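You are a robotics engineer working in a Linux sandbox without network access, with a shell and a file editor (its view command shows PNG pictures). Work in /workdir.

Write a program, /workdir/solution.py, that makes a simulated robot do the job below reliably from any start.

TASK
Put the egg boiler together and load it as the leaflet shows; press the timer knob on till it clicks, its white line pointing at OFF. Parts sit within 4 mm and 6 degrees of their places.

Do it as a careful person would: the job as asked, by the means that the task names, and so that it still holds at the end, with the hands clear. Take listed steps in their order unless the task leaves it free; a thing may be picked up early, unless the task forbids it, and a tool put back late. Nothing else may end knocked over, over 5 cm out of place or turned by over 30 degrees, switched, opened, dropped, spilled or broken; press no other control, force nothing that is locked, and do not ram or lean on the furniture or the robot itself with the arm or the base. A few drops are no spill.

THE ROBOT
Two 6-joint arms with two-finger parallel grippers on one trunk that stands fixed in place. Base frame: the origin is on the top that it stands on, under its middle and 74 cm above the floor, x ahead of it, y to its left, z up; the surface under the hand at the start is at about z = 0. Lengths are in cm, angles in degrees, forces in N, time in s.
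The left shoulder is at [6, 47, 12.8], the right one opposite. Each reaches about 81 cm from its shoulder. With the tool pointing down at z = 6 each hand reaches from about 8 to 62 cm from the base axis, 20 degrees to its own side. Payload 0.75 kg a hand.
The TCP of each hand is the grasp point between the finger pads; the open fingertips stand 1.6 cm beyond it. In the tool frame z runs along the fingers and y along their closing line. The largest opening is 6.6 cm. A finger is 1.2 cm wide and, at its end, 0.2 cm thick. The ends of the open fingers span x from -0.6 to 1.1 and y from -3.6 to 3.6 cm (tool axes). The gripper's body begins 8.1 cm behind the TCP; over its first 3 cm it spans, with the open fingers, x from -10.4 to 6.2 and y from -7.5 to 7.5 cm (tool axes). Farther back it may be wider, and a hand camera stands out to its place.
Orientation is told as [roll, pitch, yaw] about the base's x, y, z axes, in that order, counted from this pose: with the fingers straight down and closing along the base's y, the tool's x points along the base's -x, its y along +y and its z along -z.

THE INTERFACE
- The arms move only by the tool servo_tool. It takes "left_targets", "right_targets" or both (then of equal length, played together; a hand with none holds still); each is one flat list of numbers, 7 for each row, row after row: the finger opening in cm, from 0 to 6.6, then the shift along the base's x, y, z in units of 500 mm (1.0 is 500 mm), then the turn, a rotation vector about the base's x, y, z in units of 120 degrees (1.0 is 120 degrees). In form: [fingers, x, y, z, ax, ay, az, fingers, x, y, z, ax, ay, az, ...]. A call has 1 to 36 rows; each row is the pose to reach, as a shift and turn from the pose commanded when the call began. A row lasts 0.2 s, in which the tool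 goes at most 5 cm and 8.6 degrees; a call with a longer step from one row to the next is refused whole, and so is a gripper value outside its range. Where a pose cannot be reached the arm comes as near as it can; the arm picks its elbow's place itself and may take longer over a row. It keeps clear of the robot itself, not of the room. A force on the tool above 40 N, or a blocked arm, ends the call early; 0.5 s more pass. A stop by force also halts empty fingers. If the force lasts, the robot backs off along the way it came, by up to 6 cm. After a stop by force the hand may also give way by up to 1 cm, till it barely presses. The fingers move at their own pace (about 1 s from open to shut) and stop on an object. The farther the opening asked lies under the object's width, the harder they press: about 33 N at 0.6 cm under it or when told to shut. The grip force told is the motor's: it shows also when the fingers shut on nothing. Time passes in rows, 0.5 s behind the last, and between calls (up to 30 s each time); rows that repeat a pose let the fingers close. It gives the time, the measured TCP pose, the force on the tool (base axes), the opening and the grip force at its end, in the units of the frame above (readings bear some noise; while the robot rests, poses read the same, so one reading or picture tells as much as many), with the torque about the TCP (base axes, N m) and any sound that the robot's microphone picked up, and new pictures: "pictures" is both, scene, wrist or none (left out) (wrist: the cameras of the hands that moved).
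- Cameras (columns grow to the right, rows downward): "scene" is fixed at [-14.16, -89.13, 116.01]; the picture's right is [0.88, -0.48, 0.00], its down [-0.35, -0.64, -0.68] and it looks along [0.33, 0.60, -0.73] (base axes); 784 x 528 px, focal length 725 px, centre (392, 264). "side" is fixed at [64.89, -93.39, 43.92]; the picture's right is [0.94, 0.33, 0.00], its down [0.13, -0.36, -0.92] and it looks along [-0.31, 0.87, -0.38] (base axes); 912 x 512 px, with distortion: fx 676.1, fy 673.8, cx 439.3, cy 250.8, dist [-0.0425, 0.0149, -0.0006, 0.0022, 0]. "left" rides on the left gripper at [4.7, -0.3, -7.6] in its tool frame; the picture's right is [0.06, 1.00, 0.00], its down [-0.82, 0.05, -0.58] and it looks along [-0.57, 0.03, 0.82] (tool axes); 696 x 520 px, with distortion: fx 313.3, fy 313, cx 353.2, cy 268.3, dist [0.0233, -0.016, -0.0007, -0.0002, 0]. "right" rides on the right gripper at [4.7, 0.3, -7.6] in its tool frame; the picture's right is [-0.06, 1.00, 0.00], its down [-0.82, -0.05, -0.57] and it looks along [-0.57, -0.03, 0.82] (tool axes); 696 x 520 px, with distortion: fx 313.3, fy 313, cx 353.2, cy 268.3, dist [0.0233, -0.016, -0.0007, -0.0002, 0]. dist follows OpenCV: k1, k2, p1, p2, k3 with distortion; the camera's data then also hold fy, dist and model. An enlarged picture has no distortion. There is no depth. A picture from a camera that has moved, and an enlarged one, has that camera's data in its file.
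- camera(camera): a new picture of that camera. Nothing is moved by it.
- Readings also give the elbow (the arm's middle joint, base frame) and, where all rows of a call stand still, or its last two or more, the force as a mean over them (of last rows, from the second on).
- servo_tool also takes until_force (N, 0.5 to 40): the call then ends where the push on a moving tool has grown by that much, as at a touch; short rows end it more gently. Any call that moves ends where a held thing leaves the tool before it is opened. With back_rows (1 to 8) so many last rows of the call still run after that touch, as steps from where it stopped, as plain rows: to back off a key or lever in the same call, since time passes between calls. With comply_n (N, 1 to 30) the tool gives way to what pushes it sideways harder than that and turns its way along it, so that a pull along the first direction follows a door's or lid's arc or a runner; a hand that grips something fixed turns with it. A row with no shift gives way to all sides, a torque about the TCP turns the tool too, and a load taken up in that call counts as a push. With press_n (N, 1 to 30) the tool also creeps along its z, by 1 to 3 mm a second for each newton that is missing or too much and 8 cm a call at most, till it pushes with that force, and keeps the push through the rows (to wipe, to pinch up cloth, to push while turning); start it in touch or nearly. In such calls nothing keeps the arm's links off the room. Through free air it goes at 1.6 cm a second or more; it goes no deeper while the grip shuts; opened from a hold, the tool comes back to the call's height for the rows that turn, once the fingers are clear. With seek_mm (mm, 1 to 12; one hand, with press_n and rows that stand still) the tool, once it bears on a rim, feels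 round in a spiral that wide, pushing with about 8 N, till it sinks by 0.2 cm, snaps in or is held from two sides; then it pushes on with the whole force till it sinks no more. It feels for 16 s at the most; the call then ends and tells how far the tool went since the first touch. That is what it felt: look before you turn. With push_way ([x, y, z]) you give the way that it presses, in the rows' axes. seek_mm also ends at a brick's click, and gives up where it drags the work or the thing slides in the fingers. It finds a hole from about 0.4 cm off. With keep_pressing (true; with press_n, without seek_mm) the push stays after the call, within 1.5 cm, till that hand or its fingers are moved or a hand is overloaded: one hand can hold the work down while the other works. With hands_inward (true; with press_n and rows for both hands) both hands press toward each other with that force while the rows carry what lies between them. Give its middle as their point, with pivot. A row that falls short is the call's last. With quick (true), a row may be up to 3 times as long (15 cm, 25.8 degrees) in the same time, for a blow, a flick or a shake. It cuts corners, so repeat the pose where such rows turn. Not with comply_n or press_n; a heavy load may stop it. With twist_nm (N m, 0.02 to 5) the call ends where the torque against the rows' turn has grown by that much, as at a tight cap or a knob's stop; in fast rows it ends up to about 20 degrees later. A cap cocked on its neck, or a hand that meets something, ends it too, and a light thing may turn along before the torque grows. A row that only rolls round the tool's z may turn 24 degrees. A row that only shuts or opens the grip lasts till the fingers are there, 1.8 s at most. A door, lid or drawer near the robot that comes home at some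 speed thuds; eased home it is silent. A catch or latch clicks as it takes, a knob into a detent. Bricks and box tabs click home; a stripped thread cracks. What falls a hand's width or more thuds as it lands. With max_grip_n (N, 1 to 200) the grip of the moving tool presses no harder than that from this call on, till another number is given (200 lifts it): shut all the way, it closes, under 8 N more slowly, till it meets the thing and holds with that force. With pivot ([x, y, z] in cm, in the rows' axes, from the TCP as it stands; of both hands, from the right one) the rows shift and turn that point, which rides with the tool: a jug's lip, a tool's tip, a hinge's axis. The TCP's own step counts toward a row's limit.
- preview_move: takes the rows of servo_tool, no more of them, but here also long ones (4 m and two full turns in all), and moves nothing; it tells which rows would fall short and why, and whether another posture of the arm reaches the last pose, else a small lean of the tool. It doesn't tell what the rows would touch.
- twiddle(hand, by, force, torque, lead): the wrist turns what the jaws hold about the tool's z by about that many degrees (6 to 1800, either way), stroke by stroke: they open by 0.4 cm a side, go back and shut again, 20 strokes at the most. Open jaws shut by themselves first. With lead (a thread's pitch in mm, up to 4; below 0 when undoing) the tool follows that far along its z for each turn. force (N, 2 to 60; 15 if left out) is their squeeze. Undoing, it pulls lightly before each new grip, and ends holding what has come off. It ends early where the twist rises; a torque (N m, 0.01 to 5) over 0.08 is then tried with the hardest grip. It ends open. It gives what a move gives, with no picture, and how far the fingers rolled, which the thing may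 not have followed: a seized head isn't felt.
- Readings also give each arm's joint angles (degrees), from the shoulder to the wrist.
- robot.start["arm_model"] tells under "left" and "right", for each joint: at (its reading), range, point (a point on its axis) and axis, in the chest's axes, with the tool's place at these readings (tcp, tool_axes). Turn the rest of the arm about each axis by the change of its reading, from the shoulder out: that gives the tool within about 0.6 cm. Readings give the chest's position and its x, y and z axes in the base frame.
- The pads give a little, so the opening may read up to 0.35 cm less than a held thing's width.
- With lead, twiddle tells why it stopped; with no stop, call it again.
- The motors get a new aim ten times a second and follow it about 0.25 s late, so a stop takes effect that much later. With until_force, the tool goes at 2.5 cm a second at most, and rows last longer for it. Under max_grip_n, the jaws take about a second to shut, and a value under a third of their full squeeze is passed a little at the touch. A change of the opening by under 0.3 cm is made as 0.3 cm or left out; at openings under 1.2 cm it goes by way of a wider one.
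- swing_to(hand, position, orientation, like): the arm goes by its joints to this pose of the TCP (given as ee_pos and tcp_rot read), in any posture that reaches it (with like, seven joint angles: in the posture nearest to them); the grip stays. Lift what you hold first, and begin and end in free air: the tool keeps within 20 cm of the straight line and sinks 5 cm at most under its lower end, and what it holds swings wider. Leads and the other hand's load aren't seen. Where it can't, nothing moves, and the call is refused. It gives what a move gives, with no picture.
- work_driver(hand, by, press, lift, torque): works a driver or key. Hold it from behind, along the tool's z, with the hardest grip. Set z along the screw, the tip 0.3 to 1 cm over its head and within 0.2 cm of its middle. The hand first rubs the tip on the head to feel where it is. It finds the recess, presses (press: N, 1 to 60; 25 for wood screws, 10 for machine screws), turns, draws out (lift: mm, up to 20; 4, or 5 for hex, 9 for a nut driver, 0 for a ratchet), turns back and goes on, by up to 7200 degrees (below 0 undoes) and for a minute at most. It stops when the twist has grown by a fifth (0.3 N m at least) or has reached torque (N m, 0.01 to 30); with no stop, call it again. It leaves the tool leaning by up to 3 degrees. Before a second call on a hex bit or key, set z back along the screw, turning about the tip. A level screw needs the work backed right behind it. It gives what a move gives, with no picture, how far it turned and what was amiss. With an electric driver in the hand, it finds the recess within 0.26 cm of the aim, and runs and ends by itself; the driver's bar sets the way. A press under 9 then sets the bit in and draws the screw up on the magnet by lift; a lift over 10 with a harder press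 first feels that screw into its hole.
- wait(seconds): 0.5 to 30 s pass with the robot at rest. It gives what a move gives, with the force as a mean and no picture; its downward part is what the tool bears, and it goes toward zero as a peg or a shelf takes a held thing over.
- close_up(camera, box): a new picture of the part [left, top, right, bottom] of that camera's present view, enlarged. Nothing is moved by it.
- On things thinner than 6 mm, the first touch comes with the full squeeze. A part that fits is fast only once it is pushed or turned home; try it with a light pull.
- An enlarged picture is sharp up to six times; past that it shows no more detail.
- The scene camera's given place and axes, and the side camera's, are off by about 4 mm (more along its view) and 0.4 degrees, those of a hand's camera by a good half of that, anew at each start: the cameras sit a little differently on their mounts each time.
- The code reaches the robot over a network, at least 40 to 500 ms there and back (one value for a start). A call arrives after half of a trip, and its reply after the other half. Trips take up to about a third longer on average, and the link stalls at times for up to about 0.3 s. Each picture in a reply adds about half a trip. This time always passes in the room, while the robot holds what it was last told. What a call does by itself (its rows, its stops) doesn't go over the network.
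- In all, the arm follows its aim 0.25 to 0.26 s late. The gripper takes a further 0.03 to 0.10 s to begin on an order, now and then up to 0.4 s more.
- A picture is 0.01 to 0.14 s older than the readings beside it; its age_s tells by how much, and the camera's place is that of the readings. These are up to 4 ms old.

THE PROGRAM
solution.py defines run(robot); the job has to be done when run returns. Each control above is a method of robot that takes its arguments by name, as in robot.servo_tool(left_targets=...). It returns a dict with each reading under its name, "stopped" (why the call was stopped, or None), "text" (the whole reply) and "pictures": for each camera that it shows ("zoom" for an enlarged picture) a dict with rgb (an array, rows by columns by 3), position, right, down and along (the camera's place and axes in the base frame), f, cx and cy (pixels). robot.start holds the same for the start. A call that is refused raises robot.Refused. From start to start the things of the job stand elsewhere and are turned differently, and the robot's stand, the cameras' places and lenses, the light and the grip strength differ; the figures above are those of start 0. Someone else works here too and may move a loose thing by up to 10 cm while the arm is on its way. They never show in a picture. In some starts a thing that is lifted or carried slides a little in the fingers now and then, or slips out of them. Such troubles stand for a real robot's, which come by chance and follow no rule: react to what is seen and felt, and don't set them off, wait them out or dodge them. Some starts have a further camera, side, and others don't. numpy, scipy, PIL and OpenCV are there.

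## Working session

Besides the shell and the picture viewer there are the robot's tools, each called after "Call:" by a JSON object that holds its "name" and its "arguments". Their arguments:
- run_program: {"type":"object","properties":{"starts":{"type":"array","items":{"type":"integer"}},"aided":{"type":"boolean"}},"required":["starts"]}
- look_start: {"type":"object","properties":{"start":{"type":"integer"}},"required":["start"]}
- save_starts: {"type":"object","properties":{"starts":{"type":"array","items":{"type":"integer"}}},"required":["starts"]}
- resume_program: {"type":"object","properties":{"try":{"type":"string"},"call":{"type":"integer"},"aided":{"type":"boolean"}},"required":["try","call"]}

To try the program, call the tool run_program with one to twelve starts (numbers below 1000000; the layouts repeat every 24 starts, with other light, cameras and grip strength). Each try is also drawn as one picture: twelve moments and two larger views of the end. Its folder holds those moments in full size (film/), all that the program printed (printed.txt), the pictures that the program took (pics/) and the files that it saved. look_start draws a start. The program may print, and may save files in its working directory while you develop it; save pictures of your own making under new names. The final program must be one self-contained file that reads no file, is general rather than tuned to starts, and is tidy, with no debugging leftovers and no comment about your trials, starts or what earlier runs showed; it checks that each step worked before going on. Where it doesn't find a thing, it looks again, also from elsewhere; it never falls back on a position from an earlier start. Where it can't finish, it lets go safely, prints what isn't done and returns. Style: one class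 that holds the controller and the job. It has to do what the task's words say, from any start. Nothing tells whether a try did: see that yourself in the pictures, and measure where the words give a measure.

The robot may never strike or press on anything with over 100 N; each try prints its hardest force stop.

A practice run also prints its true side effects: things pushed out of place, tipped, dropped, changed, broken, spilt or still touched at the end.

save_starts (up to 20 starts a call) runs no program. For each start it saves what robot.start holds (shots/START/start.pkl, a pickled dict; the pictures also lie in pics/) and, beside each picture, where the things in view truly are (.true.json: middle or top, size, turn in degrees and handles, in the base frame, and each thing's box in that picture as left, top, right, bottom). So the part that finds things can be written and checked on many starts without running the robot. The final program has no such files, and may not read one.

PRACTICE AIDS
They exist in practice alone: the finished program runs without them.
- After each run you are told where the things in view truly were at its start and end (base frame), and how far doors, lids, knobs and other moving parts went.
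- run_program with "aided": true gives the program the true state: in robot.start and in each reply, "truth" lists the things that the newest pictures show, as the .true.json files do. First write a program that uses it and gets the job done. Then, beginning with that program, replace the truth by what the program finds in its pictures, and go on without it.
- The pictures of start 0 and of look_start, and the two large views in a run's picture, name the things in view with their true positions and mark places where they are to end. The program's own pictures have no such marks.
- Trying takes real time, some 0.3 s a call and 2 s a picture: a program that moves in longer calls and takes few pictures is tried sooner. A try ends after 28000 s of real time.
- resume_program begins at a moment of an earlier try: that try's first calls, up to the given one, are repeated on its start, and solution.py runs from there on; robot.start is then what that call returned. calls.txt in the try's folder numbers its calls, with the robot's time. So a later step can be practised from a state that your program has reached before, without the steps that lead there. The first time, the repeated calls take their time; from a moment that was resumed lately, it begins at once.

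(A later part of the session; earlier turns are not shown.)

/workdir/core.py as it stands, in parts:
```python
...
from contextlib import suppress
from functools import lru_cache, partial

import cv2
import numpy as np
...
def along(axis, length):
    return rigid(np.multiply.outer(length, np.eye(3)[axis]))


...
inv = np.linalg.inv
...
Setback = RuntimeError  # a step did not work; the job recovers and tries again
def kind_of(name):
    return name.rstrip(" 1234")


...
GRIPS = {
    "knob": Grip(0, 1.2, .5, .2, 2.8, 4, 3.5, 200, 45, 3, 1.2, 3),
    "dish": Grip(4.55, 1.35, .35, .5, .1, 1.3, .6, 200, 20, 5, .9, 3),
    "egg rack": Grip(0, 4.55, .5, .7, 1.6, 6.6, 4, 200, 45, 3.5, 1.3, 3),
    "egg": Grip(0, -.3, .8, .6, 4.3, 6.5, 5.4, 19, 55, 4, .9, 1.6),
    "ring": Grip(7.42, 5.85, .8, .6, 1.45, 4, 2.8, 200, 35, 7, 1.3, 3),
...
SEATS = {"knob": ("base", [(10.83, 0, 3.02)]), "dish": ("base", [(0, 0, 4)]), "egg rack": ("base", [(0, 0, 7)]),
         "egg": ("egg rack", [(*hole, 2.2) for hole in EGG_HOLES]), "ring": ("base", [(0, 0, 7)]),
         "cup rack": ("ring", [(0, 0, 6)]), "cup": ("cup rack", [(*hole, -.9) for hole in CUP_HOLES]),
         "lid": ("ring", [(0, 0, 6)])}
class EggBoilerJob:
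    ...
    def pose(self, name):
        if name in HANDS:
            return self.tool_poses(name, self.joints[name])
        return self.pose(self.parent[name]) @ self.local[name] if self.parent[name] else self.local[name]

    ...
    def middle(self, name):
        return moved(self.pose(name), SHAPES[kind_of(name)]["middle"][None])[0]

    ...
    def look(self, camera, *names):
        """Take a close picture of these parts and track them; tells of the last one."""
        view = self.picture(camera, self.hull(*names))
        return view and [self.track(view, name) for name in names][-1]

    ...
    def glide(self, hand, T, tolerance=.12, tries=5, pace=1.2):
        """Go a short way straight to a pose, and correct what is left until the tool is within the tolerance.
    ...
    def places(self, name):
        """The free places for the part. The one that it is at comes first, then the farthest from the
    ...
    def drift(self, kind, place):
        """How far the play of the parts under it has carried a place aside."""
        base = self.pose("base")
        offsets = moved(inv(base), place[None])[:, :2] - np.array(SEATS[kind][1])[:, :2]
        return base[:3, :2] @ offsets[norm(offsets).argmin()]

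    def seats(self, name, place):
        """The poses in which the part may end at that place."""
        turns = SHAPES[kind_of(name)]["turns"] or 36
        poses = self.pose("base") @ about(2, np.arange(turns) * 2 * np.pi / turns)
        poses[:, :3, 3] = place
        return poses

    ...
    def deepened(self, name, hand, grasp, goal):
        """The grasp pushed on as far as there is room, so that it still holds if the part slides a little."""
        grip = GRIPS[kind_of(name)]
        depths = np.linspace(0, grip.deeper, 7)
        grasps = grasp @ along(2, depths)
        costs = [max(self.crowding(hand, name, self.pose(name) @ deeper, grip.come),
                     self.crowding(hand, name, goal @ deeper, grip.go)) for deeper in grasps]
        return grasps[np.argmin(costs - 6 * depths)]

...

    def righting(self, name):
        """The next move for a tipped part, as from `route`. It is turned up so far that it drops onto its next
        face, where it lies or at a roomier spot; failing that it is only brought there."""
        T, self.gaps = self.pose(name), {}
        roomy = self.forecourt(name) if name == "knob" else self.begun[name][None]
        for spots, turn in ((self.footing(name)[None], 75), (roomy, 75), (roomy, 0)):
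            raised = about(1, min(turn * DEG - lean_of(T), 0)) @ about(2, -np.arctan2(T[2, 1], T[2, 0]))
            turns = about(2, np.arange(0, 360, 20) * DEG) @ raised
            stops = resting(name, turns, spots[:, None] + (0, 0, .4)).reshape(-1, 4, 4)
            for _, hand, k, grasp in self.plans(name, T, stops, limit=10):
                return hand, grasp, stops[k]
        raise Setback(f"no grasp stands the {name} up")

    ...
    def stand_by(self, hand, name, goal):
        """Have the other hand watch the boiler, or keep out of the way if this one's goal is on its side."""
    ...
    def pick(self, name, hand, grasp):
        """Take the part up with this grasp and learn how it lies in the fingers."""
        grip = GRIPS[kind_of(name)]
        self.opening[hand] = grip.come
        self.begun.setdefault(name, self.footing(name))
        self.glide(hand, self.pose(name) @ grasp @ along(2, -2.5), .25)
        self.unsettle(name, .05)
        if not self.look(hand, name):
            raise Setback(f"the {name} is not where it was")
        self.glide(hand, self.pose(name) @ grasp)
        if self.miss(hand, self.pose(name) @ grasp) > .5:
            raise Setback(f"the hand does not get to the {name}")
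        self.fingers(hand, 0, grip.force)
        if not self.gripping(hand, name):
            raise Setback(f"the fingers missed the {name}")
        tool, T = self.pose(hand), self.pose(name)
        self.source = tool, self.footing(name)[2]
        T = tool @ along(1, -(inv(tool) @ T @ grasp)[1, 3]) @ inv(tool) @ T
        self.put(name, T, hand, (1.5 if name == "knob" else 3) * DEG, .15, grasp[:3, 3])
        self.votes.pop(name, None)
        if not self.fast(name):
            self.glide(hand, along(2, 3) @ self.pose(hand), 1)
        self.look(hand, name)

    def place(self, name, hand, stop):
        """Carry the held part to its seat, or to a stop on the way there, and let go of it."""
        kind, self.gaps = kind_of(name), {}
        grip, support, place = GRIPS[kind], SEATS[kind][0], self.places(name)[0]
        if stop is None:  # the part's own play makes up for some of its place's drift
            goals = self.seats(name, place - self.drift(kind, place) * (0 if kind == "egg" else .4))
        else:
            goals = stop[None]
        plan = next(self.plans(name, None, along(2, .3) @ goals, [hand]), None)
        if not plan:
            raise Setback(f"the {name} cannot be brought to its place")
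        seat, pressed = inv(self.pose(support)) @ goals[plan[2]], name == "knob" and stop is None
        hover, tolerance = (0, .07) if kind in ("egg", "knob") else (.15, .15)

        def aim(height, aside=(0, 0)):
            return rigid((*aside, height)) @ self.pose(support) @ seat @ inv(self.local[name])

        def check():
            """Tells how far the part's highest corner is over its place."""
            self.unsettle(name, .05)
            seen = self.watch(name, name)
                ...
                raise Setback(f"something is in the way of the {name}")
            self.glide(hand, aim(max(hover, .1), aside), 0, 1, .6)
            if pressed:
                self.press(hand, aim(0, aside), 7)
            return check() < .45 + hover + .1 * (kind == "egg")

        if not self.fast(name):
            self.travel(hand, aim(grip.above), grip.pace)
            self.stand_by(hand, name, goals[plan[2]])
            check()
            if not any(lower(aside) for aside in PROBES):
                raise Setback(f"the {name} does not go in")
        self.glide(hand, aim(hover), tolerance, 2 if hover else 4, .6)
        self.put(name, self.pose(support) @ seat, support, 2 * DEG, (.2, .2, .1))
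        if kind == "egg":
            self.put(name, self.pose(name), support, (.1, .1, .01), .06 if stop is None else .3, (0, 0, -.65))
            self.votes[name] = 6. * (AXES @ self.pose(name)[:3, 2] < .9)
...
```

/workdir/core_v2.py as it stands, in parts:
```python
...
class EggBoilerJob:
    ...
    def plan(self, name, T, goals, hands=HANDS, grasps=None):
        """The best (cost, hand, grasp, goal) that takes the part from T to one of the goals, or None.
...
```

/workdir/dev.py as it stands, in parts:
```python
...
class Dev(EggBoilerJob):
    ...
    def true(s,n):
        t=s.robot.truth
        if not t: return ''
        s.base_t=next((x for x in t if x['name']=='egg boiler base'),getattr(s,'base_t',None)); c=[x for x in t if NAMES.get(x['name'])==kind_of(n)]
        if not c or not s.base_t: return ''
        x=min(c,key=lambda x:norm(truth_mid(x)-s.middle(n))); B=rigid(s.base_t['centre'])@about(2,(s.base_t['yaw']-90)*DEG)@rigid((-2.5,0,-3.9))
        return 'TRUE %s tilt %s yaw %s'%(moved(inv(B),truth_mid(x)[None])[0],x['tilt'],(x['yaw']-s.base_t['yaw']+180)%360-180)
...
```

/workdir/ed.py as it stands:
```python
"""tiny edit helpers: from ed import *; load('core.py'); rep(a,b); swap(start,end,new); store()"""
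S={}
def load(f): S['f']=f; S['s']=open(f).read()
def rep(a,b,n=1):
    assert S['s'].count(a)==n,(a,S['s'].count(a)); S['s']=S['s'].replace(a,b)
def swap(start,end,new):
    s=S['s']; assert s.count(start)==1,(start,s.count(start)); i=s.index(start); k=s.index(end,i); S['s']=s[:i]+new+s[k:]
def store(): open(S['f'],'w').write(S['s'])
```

```bash
cd /workdir; cat dev.py | head -150; cat meas.py; cat e038.txt | head -3
```

```text
import sys, os, pickle, time, traceback
sys.path.insert(0,'/workdir')
from core import *
import core
np.set_printoptions(suppress=True,precision=2,linewidth=170)
NAMES={'egg boiler base':'base','water dish':'dish','red egg rack':'egg rack','white cup rack':'cup rack','poaching cup':'cup','timer knob':'knob','steam ring':'ring','boiler lid':'lid','white egg':'egg'}
def truth_mid(t):
    return np.array(t['centre'],float)
class Rec:
    """records replies (pictures by index) so that a run can be replayed offline"""
    def __init__(s,robot): s._r=robot; s.start=robot.start; s.Refused=robot.Refused; s.calls=[]; s.nz=0; s.truth=robot.start.get('truth'); s.t={}; s.alltruth={}
    def __getattr__(s,k):
        f=getattr(s._r,k)
        def g(**kw):
            t=time.time(); r=f(**kw); s.t[k]=s.t.get(k,0)+time.time()-t
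            d={a:b for a,b in r.items() if a!='pictures'}; d['pictures']={a:{x:y for x,y in p.items() if x!='rgb'} for a,p in r.get('pictures',{}).items()}
            if 'zoom' in d['pictures']: d['nz']=s.nz; s.nz+=1
            if r.get('truth'): s.truth=r['truth']; s.alltruth.update({(t['name'],tuple(np.round(t['centre']))):t for t in s.truth})
            s.calls.append((k,kw,d)); return r
        return g
class Dev(EggBoilerJob):
    depth=0; fits=None; keep=True
    def __init__(s,robot):
        s.fits=[]; super().__init__(robot)
    def log(s,*a): print('[%d z%d]'%(len(s.robot.calls)+getattr(s.robot,'base',0),s.robot.nz-1),*a)
    def state(s): return dict(more=dict(begun=dict(s.begun),done=set(s.done)),snap=s.snapshot(),joints=dict(s.joints),reading={k:v for k,v in s.reading.items() if k not in('pictures','text','arm_model')})
    def err(s,name):
        if not s.robot.truth or name not in s.local or name in HANDS: return ''
        m=s.middle(name); c=[t for t in s.robot.truth if NAMES.get(t['name'])==kind_of(name)]
        if not c: return 'no truth'
        t=min(c,key=lambda t:norm(truth_mid(t)-m)); T=s.pose(name); tilt=np.degrees(np.arccos(np.clip(T[2,2],-1,1)))
        if name=='cup rack': m=moved(T,np.array([[0,0,2.3]]))[0]
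        if name=='knob': m=moved(T,np.array([[0,0,.9]]))[0]
        if name=='base': m=moved(T,np.array([[2.5,0,3.9]]))[0]
        if kind_of(name)=='cup': m=moved(T,np.array([[0,0,1.4]]))[0]
        o='err %s tilt %.1f/%s'%(m-truth_mid(t),tilt,t['tilt']); n=SHAPES[kind_of(name)]['turns']
        if n: p=360/n; o+=' yaw %.1f'%((np.degrees(np.arctan2(T[1,0],T[0,0]))-(t['yaw']-90)+p/2)%p-p/2)
        return o
    def picture(s,*a,**k):
        v=super().picture(*a,**k)
        if v: v['nz']=s.robot.nz-1
        return v
    def fit(s,view,name,*a,**k):
        r=super().fit(view,name,*a,**k); s.sup=r; s.sups=getattr(s,"sups",[])+[None if r is None else round(float(r),2)]
        return r
    def rec(s,op,view,name,pre,res,**k):
        if s.keep:
            pre['snap']=pre['snap'][:3]+({k:v.astype(np.float32) for k,v in pre['snap'][3].items()},pre['snap'][4])
            s.fits.append(dict(op=op,view={a:b for a,b in view.items() if a not in('image',)},name=name,pre=pre,post=s.snapshot()[:3],res=res,sups=s.sups,truth=s.robot.truth,**k))
    def track(s,view,name):
        pre=s.state(); s.sups=[]; r=super().track(view,name)
        if r is not None: s.log('track',view['frame'][:5]+str(view['nz']),name,bool(r),s.sups,s.err(name)); s.rec('track',view,name,pre,r)
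        return r
    def find(s,view,name,*a,**k):
        pre=s.state(); s.sups=[]; r=super().find(view,name,*a,**k)
        if r or s.sups and max(x or 0 for x in s.sups)>.3: s.log('find',view['frame'][:5]+str(view['nz']),name,r,s.sups,s.err(name))
        s.rec('find',view,name,pre,r,args=a)
        return r
    def find_fingers(s,hand):
        T=s.local[hand+' camera']; r=super().find_fingers(hand); D=s.local[hand+' camera']
        s.log('fingers',hand,r,round(s.sup,2),D[:3,3]-T[:3,3],np.degrees(turn_of(D@inv(T)))); return r
    def rel(s,name,ref='base'):
        D=inv(s.pose(ref))@s.pose(name); return '%s in %s %s turn %s'%(name,ref,D[:3,3],np.degrees(turn_of(D)) if SHAPES[kind_of(name)]['turns'] else D[:2,2]*57.3)
    def follow(s,hand,path,*a,**k):
        r=super().follow(hand,path,*a,**k); extra=[l for l in s.reading['text'].split('\n') if l and not l.startswith(('left_','right_','chest','clock','truth','left j','right j','stops so far'))]
        if not r or extra: s.log('FOLLOW',r,extra)
        return r
    def glide(s,hand,T,*a,**k):
        s.misses=[]; r=super().glide(hand,T,*a,**k); D=T@inv(s.pose(hand))
        s.log('glide',a,np.array([m for m,p in zip(s.misses,[None]+s.misses) if m!=p]),'left',(T-s.pose(hand))[:3,3],np.degrees(turn_of(D)),'F',s.reading[hand+'_force']); return r
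    def miss(s,hand,T):
        r=super().miss(hand,T); s.misses=getattr(s,'misses',[])+[r]; return r
    def travel(s,hand,T,*a,**k):
        t=s.reading['clock']; t0=time.process_time(); r=super().travel(hand,T,*a,**k); s.log('travel',hand,T[:3,3],'q',np.degrees(s.joints[hand]).round(),'miss',(T-s.pose(hand))[:3,3],'%.1fs cpu %.1f'%(s.reading['clock']-t,time.process_time()-t0)); return r
    def fingers(s,hand,*a,**k):
        r=super().fingers(hand,*a,**k); s.log('fingers',a,r,s.reading[hand+'_finger_force']); return r
    def route(s,name):
        r=super().route(name); A=s.pose(name)@r[1]; s.grasp=r[1]; s.log('ROUTE',name,r[0],'z',A[:3,2],'y',A[:3,1],'stop' if r[2] is not None else '',s.middle(name)); return r
    def righting(s,name):
        r=super().righting(name); A=s.pose(name)@r[1]; s.grasp=r[1]; s.log('RIGHTING',name,r[0],'lean %.0f'%np.degrees(lean_of(s.pose(name))),'z',A[:3,2],'to',(r[2]@r[1])[:3,2],r[2][:3,3],'from',s.middle(name)); return r
    def look(s,camera,*names,**k):
        r=super().look(camera,*names,**k); n=names[-1]
        if n in s.local and s.parent[n] in HANDS:
            D=s.local[n]@s.grasp; s.log('  in hand: shift',D[:3,3],'turn',np.degrees(turn_of(D)),'|',s.rel(n))
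        elif n in s.local and s.parent[n]: s.log('  placed:',s.rel(n))
        return r
    def survey(s):
        super().survey()
        for n in PARTS:
            if n not in s.local: s.log('MISSING',n)
    def watch(s,like,*names):
        r=super().watch(like,*names)
        for n in names:
            if s.parent[n] in HANDS:
                D=s.local[n]@s.grasp; s.log('  in hand: shift',D[:3,3],'turn',np.degrees(turn_of(D)),'|',s.rel(n),s.true(n))
            else: s.log('  placed:',s.rel(n),'misfit %.2f'%s.misfit(n),s.true(n))
        return r
    def true(s,n):
        t=s.robot.truth
        if not t: return ''
        s.base_t=next((x for x in t if x['name']=='egg boiler base'),getattr(s,'base_t',None)); c=[x for x in t if NAMES.get(x['name'])==kind_of(n)]
        if not c or not s.base_t: return ''
        x=min(c,key=lambda x:norm(truth_mid(x)-s.middle(n))); B=rigid(s.base_t['centre'])@about(2,(s.base_t['yaw']-90)*DEG)@rigid((-2.5,0,-3.9))
        return 'TRUE %s tilt %s yaw %s'%(moved(inv(B),truth_mid(x)[None])[0],x['tilt'],(x['yaw']-s.base_t['yaw']+180)%360-180)
    def locate(s,name): s.log('LOCATE',name); return super().locate(name)
    def guard(s,f,*a):
        try: return f(*a)
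        except Exception as e:
            if type(e) is not RuntimeError: print('Error',traceback.format_exc())
            raise
    def move(s,name): s.log('MOVE',name); return s.guard(super().move,name)
    def recover(s,name): s.log('RECOVER',name); return s.guard(super().recover,name)
    def assemble(s): return s.guard(super().assemble)
    def press(s,hand,T,force):
        q=s.joints[hand].copy(); super().press(hand,T,force); s.log('PRESS',force,s.clicked,s.reading[hand+'_force'],np.degrees(s.joints[hand]-q),'z',T[:3,2],s.true('knob'))
    def press_home(s): s.log('HOME'); return s.guard(super().press_home)
    def install(s,name):
        d={k:v for k,v in s.__dict__.items() if k not in('robot','fits')}; d['reading']={k:v for k,v in s.reading.items() if k!='pictures'}
        n=len(s.robot.calls)+s.robot.base
        if CK: pickle.dump(d,open('ck_%d.pkl'%n,'wb'))
        s.log('INSTALL',name,'call',n,'clock',s.reading['clock']); r=super().install(name)
        for m in s.known():
            if kind_of(m)==name: s.log('DONE',s.rel(m),'misfit %.2f'%s.misfit(m),s.true(m))
CK=True
def go(robot,cls=Dev,main=None,resume=None):
    rec=Rec(robot); t=time.time(); rec.base=0
    if resume:
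        import glob
        d='/workdir/runs/'+resume[0]; job=cls.__new__(cls); job.__dict__.update(pickle.load(open(d+'/ck_%d.pkl'%resume[1],'rb'))); job.robot=rec; job.fits=[]; job.__dict__.setdefault('tries',Counter()); rec.base=resume[1]
        rec.start=pickle.load(open(d+'/rec.pkl','rb'))['start']; job.note(robot.start) if 'left_ee_pos' in robot.start else 0
        main=main or cls.run; job.survey=lambda:job.__dict__.pop("survey")
    else: job=cls(rec)
    try: (main or cls.run)(job)
    except Exception: traceback.print_exc(file=sys.stdout)
    print('offsets',{h:np.degrees(job.offset[h]) for h in HANDS})
    st=rec.start
    pickle.dump(dict(start=st,calls=rec.calls,fits=job.fits,end=job.state()),open('rec.pkl','wb'))
    print('real %.0f s'%(time.time()-t),{k:round(v) for k,v in rec.t.items()})
    print(' '*2000)

class Dropper(Dev):
    """recovery test: opens the fingers at a random row of a carry"""
    CHANCE={'knob':.5,'dish':.5,'egg rack':.5,'egg':0,'ring':.6,'cup rack':.6,'cup':.4,'lid':.8}
    def place(s,name,hand,stop):
        if not hasattr(s,'dropped'): s.dropped=set(); s.rng=np.random.default_rng(int(os.getcwd().split('start')[-1].split('_')[0]))
        s.armed=name not in s.dropped and s.rng.random()<s.CHANCE[kind_of(name)]; s.dropped.add(name)
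        try: return super().place(name,hand,stop)
        finally: s.armed=False
    def travel(s,hand,T,pace=4):
        name=s.held(hand)
"""offsets (mm) from pasted end poses: start base(x y yaw) dish rack(x y yaw) 4 eggs ring cuprack(x y yaw) 2 cups lid knob(x y yaw)"""
import sys, numpy as np
for line in open(sys.argv[1]):
    v=list(map(float,line.split()))
    if not v: continue
    s=int(v.pop(0)); take=lambda n:[v.pop(0) for _ in range(n)]
    bx,by,byaw=take(3); a=np.radians(byaw-90); R=np.array([[np.cos(a),-np.sin(a)],[np.sin(a),np.cos(a)]]); o=np.array([bx,by])-R@[2.5,0]
    def off(p,c): return 10*min(np.linalg.norm(R.T@(np.array(p)-o)-k) for k in np.array(c,float))
    def yaw(y,p): return (y-byaw+p/2)%p-p/2
    E=[(3.1,3.1),(3.1,-3.1),(-3.1,3.1),(-3.1,-3.1)]; C=[(0,4.1),(0,-4.1)]; Z=[(0,0)]
    r=dict(dish=off(take(2),Z),rack=off(take(2),Z)); t=[yaw(take(1)[0],90)]
    r['egg']=max(off(take(2),E) for _ in range(4)); r['ring']=off(take(2),Z); r['cuprack']=off(take(2),Z); t.append(yaw(take(1)[0],180))
    r['cup']=max(off(take(2),C) for _ in range(2)); r['lid']=off(take(2),Z); r['knob']=off(take(2),[(10.83,0)]); t.append(yaw(take(1)[0],360))
    assert not v
    print(s,' '.join('%s %.1f'%k for k in r.items()),'| turn rack/cuprack/knob',t)
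144 36.9 0.0 -90 39.6 0.1 39.5 0.0 -90 36.4 -3.1 36.4 3.1 42.6 -3.1 42.6 3.1 39.5 0.1 39.4 0.0 -90 39.5 4.2 39.4 -4.1 39.6 0.1 28.7 0.1 -92
146 38.2 -0.1 -86 40.7 0.1 40.6 0.1 -86 43.9 -2.8 37.3 2.9 37.7 -3.2 43.5 3.4 40.7 0.0 40.7 0.0 -85 40.4 4.1 41.0 -4.1 40.9 0.0 30.0 -0.7 -86
147 37.0 0.0 -90 39.6 0.0 39.5 0.1 -89 42.6 -2.9 36.3 3.2 42.5 3.3 36.4 -3.0 39.4 -0.1 39.4 0.0 -89 39.4 4.2 39.4 -4.0 39.3 -0.1 28.7 0.0 -90
```

```bash
cd /workdir; python3 - <<'E'
import glob,json
for f in sorted(glob.glob('shots/*/pics/*scene.true.json'))[:24]:
    d=json.load(open(f))
    things=d if isinstance(d,list) else d.get('things',d)
    print(f.split('/')[1],[ (round(t['centre'][2],2),t['tilt']) for t in things if t['name']=='white egg'])
E
sed -n 150,200p dev.py
```

```text
0 [(2.1, 101), (4.3, 0), (2.2, 90), (4.3, 0)]
1 [(2.9, 0), (4.3, 0), (2.9, 0), (4.3, 0)]
10 [(2.0, 101), (2.2, 88), (4.3, 0), (4.3, 0)]
11 [(4.3, 0), (2.2, 91), (2.9, 0), (4.3, 0)]
12 [(2.9, 0), (4.3, 0), (3.7, 0), (4.3, 0)]
13 [(4.3, 0), (2.3, 77), (2.9, 0), (4.3, 0)]
14 [(4.3, 0), (4.3, 0), (2.9, 0), (4.3, 0)]
15 [(2.9, 0), (3.7, 0), (2.9, 0), (4.3, 0)]
16 [(2.9, 0), (2.3, 74), (2.9, 0), (4.3, 0)]
17 [(2.2, 87), (4.3, 0), (2.9, 0), (4.3, 0)]
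18 [(2.9, 0), (4.3, 0), (2.9, 0), (4.3, 0)]
19 [(2.7, 27), (2.3, 76), (2.9, 0), (4.3, 0)]
2 [(2.2, 89), (4.3, 0), (2.9, 0), (4.3, 0)]
20 [(2.9, 0), (4.3, 0), (2.9, 0), (4.3, 0)]
21 [(2.9, 0), (4.3, 0), (4.3, 0), (2.3, 77)]
22 [(2.9, 0), (3.7, 0), (2.9, 0), (4.3, 0)]
23 [(2.9, 0), (4.3, 0), (2.9, 0), (2.9, 95)]
3 [(2.2, 90), (4.3, 0), (4.3, 0), (4.3, 0)]
4 [(4.3, 0), (4.3, 0), (2.3, 75), (4.3, 0)]
5 [(2.2, 93), (4.3, 0), (2.9, 0), (4.3, 0)]
6 [(2.2, 87), (4.3, 0), (2.9, 0), (4.3, 0)]
7 [(4.3, 0), (4.3, 0), (4.3, 0), (4.3, 0)]
8 [(2.1, 100), (4.3, 0), (3.7, 0), (4.3, 0)]
9 [(2.9, 0), (2.2, 89), (4.3, 0), (4.3, 0)]
        name=s.held(hand)
        if not (getattr(s,'armed',False) and name): return super().travel(hand,T,pace)
        s.armed=False; path=s.paced(hand,s.way(hand,T),pace); k=int(s.rng.integers(2,min(len(path),33))); real=s.robot
        class Cut:
            def __getattr__(_,a): return getattr(real,a)
            def servo_tool(_,**kw):
                rows=np.reshape(kw[hand+'_targets'],(-1,7)); rows[k-1:,0]=min(GRIPS[kind_of(name)].width+1.3,6.6); return real.servo_tool(**{hand+'_targets':rows.ravel().tolist()})
        s.robot=Cut()
        try: s.follow(hand,path[:k+2],0)
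        finally: s.robot=real
        at=s.middle(name); s.robot.wait(seconds=1.5); s.robot.camera(camera='scene')
        c=[t for t in s.robot.truth or [] if NAMES.get(t['name'])==kind_of(name)]; t=min(c,key=lambda t:norm(truth_mid(t)[:2]-at[:2])) if c else None
        s.log('DROP',name,'row %d/%d'%(k,len(path)),'from',at,'landed',t and (t['centre'],'tilt',t['tilt']),'base',s.pose('base')[:2,3])
        raise Setback('dropped')
    def install(s,name):
        return super().install(name)

class KnobDropper(Dropper):
    """recovery test for the first two parts only"""
    CHANCE={'knob':1,'dish':0}
    def assemble(s):
        s.install('knob'); s.install('dish')

class Tipper(Dev):
    """recovery test: tips a part over on purpose, then lets the job find it and stand it up"""
    NAMES=('knob','cup 1','cup 2')
    def show(s,name,at):
        s.robot.wait(seconds=1.5); s.robot.camera(camera='scene')
        c=[t for t in s.robot.truth or [] if NAMES.get(t['name'])==kind_of(name)]; t=min(c,key=lambda t:norm(truth_mid(t)[:2]-at[:2])) if c else None
        return t and (t['centre'],'tilt',t['tilt'])
    def tip(s,name):
        rng=s.rng; want=rng.choice([95,150]); s.tried=[]
        def route(name):
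            T=s.pose(name); s.gaps={}
            spots=s.footing(name)[None] if name!='knob' else s.forecourt(name)
            for lean in np.arange(want,80,-10):
                for h in (.4,2,4,7):
                    turns=about(2,np.arange(0,360,20)*DEG)@about(1,lean*DEG)@about(2,-np.arctan2(T[1,0],T[0,0])*0)
                    stops=resting(name,turns,spots[:1,None]+(0,0,h)).reshape(-1,4,4)
                    for _,hand,k,grasp in s.plans(name,T,stops,limit=9):
                        s.grasp=grasp; s.log('TIP',name,lean,h); return hand,grasp,stops[k]
            raise Setback('no way to tip')
        s.route=route
        try: hand,grasp,stop=s.approach(name)
        finally: del s.route
        s.pick(name,hand,grasp); s.source=stop@inv(s.local[name]),0; s.put_back(hand)
        s.log('TIPPED',name,s.show(name,stop[:3,3]))
    def assemble(s):
        s.rng=np.random.default_rng(int(os.getcwd().split('start')[-1].split('_')[0]))
        for name in s.NAMES:
            try: s.tip(name)
```

```bash
cd /workdir; cat > /tmp/e.py <<'E'
import sys; sys.path.insert(0,'/workdir')
from ed import *
load('core.py')
rep("from functools import lru_cache, partial\n","from functools import lru_cache, partial\nfrom itertools import islice\n")
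rep('''        """The grasp pushed on as far as there is room, so that it still holds if the part slides a little."""
        grip = GRIPS[kind_of(name)]
        depths = np.linspace(0, grip.deeper, 7)
''','''        """The grasp pushed on as far as there is room, so that it still holds if the part slides a little.
        The fingertips stay over the rim of an egg cup."""
        grip = GRIPS[kind_of(name)]
        cupped = kind_of(name) == "egg" and not self.parent[name] and self.middle(name)[2] > 3.5
        depths = np.linspace(0, grip.deeper / (1 + cupped), 7)
''')
rep('''            self.glide(hand, along(2, 3) @ self.pose(hand), 1)
        self.look(hand, name)
''','''            self.glide(hand, along(2, 3) @ self.pose(hand), 1)
            if self.reading[hand + "_force"][2] < -12:
                raise Setback(f"something hangs on the {name}")
        self.look(hand, name)
''')
swap('''        kind, self.gaps = kind_of(name), {}
        grip, support, place =''','''        hover, tolerance = (0, .07)''','''        kind, goal = kind_of(name), self.goal(name, hand, stop)
        grip, support = GRIPS[kind], SEATS[kind][0]
        seat, pressed = inv(self.pose(support)) @ goal, name == "knob" and stop is None
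''')
rep("self.stand_by(hand, name, goals[plan[2]])","self.stand_by(hand, name, goal)")
rep('''    def righting(self, name):''','''    def goal(self, name, hand, stop):
        """Where the held part goes as it lies in the fingers: to the stop, or else to its first free place
        unless another is far easier. Its own play makes up for some of that place's drift."""
        kind, self.gaps = kind_of(name), {}
        choices = [stop[None]] if stop is not None else [
            self.seats(name, place - self.drift(kind, place) * (0 if kind == "egg" else .4))
            for place in self.places(name)]
        plans = [(cost + 8 * (i > 0), goals[k]) for i, goals in enumerate(choices)
                 for cost, _, k, _ in islice(self.plans(name, None, along(2, .3) @ goals, [hand]), 1)]
        if not plans:
            raise Setback(f"the {name} cannot be brought to its place")
        return min(plans, key=lambda plan: plan[0])[1]

    def righting(self, name):''')
store()
E
python3 /tmp/e.py && diff core_v14.py core.py; python3 -m pyflakes core.py 2>&1 | head; awk 'length>120' core.py
```

```text
12a13
> from itertools import islice
1125c1126,1127
<         """The grasp pushed on as far as there is room, so that it still holds if the part slides a little."""
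---
>         """The grasp pushed on as far as there is room, so that it still holds if the part slides a little.
>         The fingertips stay over the rim of an egg cup."""
1127c1129,1130
<         depths = np.linspace(0, grip.deeper, 7)
---
>         cupped = kind_of(name) == "egg" and not self.parent[name] and self.middle(name)[2] > 3.5
>         depths = np.linspace(0, grip.deeper / (1 + cupped), 7)
1149a1153,1165
>     def goal(self, name, hand, stop):
>         """Where the held part goes as it lies in the fingers: to the stop, or else to its first free place
>         unless another is far easier. Its own play makes up for some of that place's drift."""
>         kind, self.gaps = kind_of(name), {}
>         choices = [stop[None]] if stop is not None else [
>             self.seats(name, place - self.drift(kind, place) * (0 if kind == "egg" else .4))
>             for place in self.places(name)]
>         plans = [(cost + 8 * (i > 0), goals[k]) for i, goals in enumerate(choices)
>                  for cost, _, k, _ in islice(self.plans(name, None, along(2, .3) @ goals, [hand]), 1)]
>         if not plans:
>             raise Setback(f"the {name} cannot be brought to its place")
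>         return min(plans, key=lambda plan: plan[0])[1]
> 
1279a1296,1297
>             if self.reading[hand + "_force"][2] < -12:
>                 raise Setback(f"something hangs on the {name}")
1284,1293c1302,1304
<         kind, self.gaps = kind_of(name), {}
<         grip, support, place = GRIPS[kind], SEATS[kind][0], self.places(name)[0]
<         if stop is None:  # the part's own play makes up for some of its place's drift
<             goals = self.seats(name, place - self.drift(kind, place) * (0 if kind == "egg" else .4))
<         else:
<             goals = stop[None]
<         plan = next(self.plans(name, None, along(2, .3) @ goals, [hand]), None)
<         if not plan:
<             raise Setback(f"the {name} cannot be brought to its place")
<         seat, pressed = inv(self.pose(support)) @ goals[plan[2]], name == "knob" and stop is None
---
>         kind, goal = kind_of(name), self.goal(name, hand, stop)
>         grip, support = GRIPS[kind], SEATS[kind][0]
>         seat, pressed = inv(self.pose(support)) @ goal, name == "knob" and stop is None
1321c1332
<             self.stand_by(hand, name, goals[plan[2]])
---
>             self.stand_by(hand, name, goal)
python3.13: No module named pyflakes
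```

```bash
cd /workdir; cat > /tmp/e.py <<'E'
import sys; sys.path.insert(0,'/workdir')
from ed import *
load('core.py')
rep('''            if self.reading[hand + "_force"][2] < -12:
                raise Setback(f"something hangs on the {name}")
''','''            if kind_of(name) == "egg" and self.reading[hand + "_force"][2] < -12:
                raise Setback(f"the {name} does not come free")
''')
store()
E
python3 /tmp/e.py && python3 -c "import core" && cp core.py solution.py && cp core.py core_v15.py
```

```text
(no output)
```

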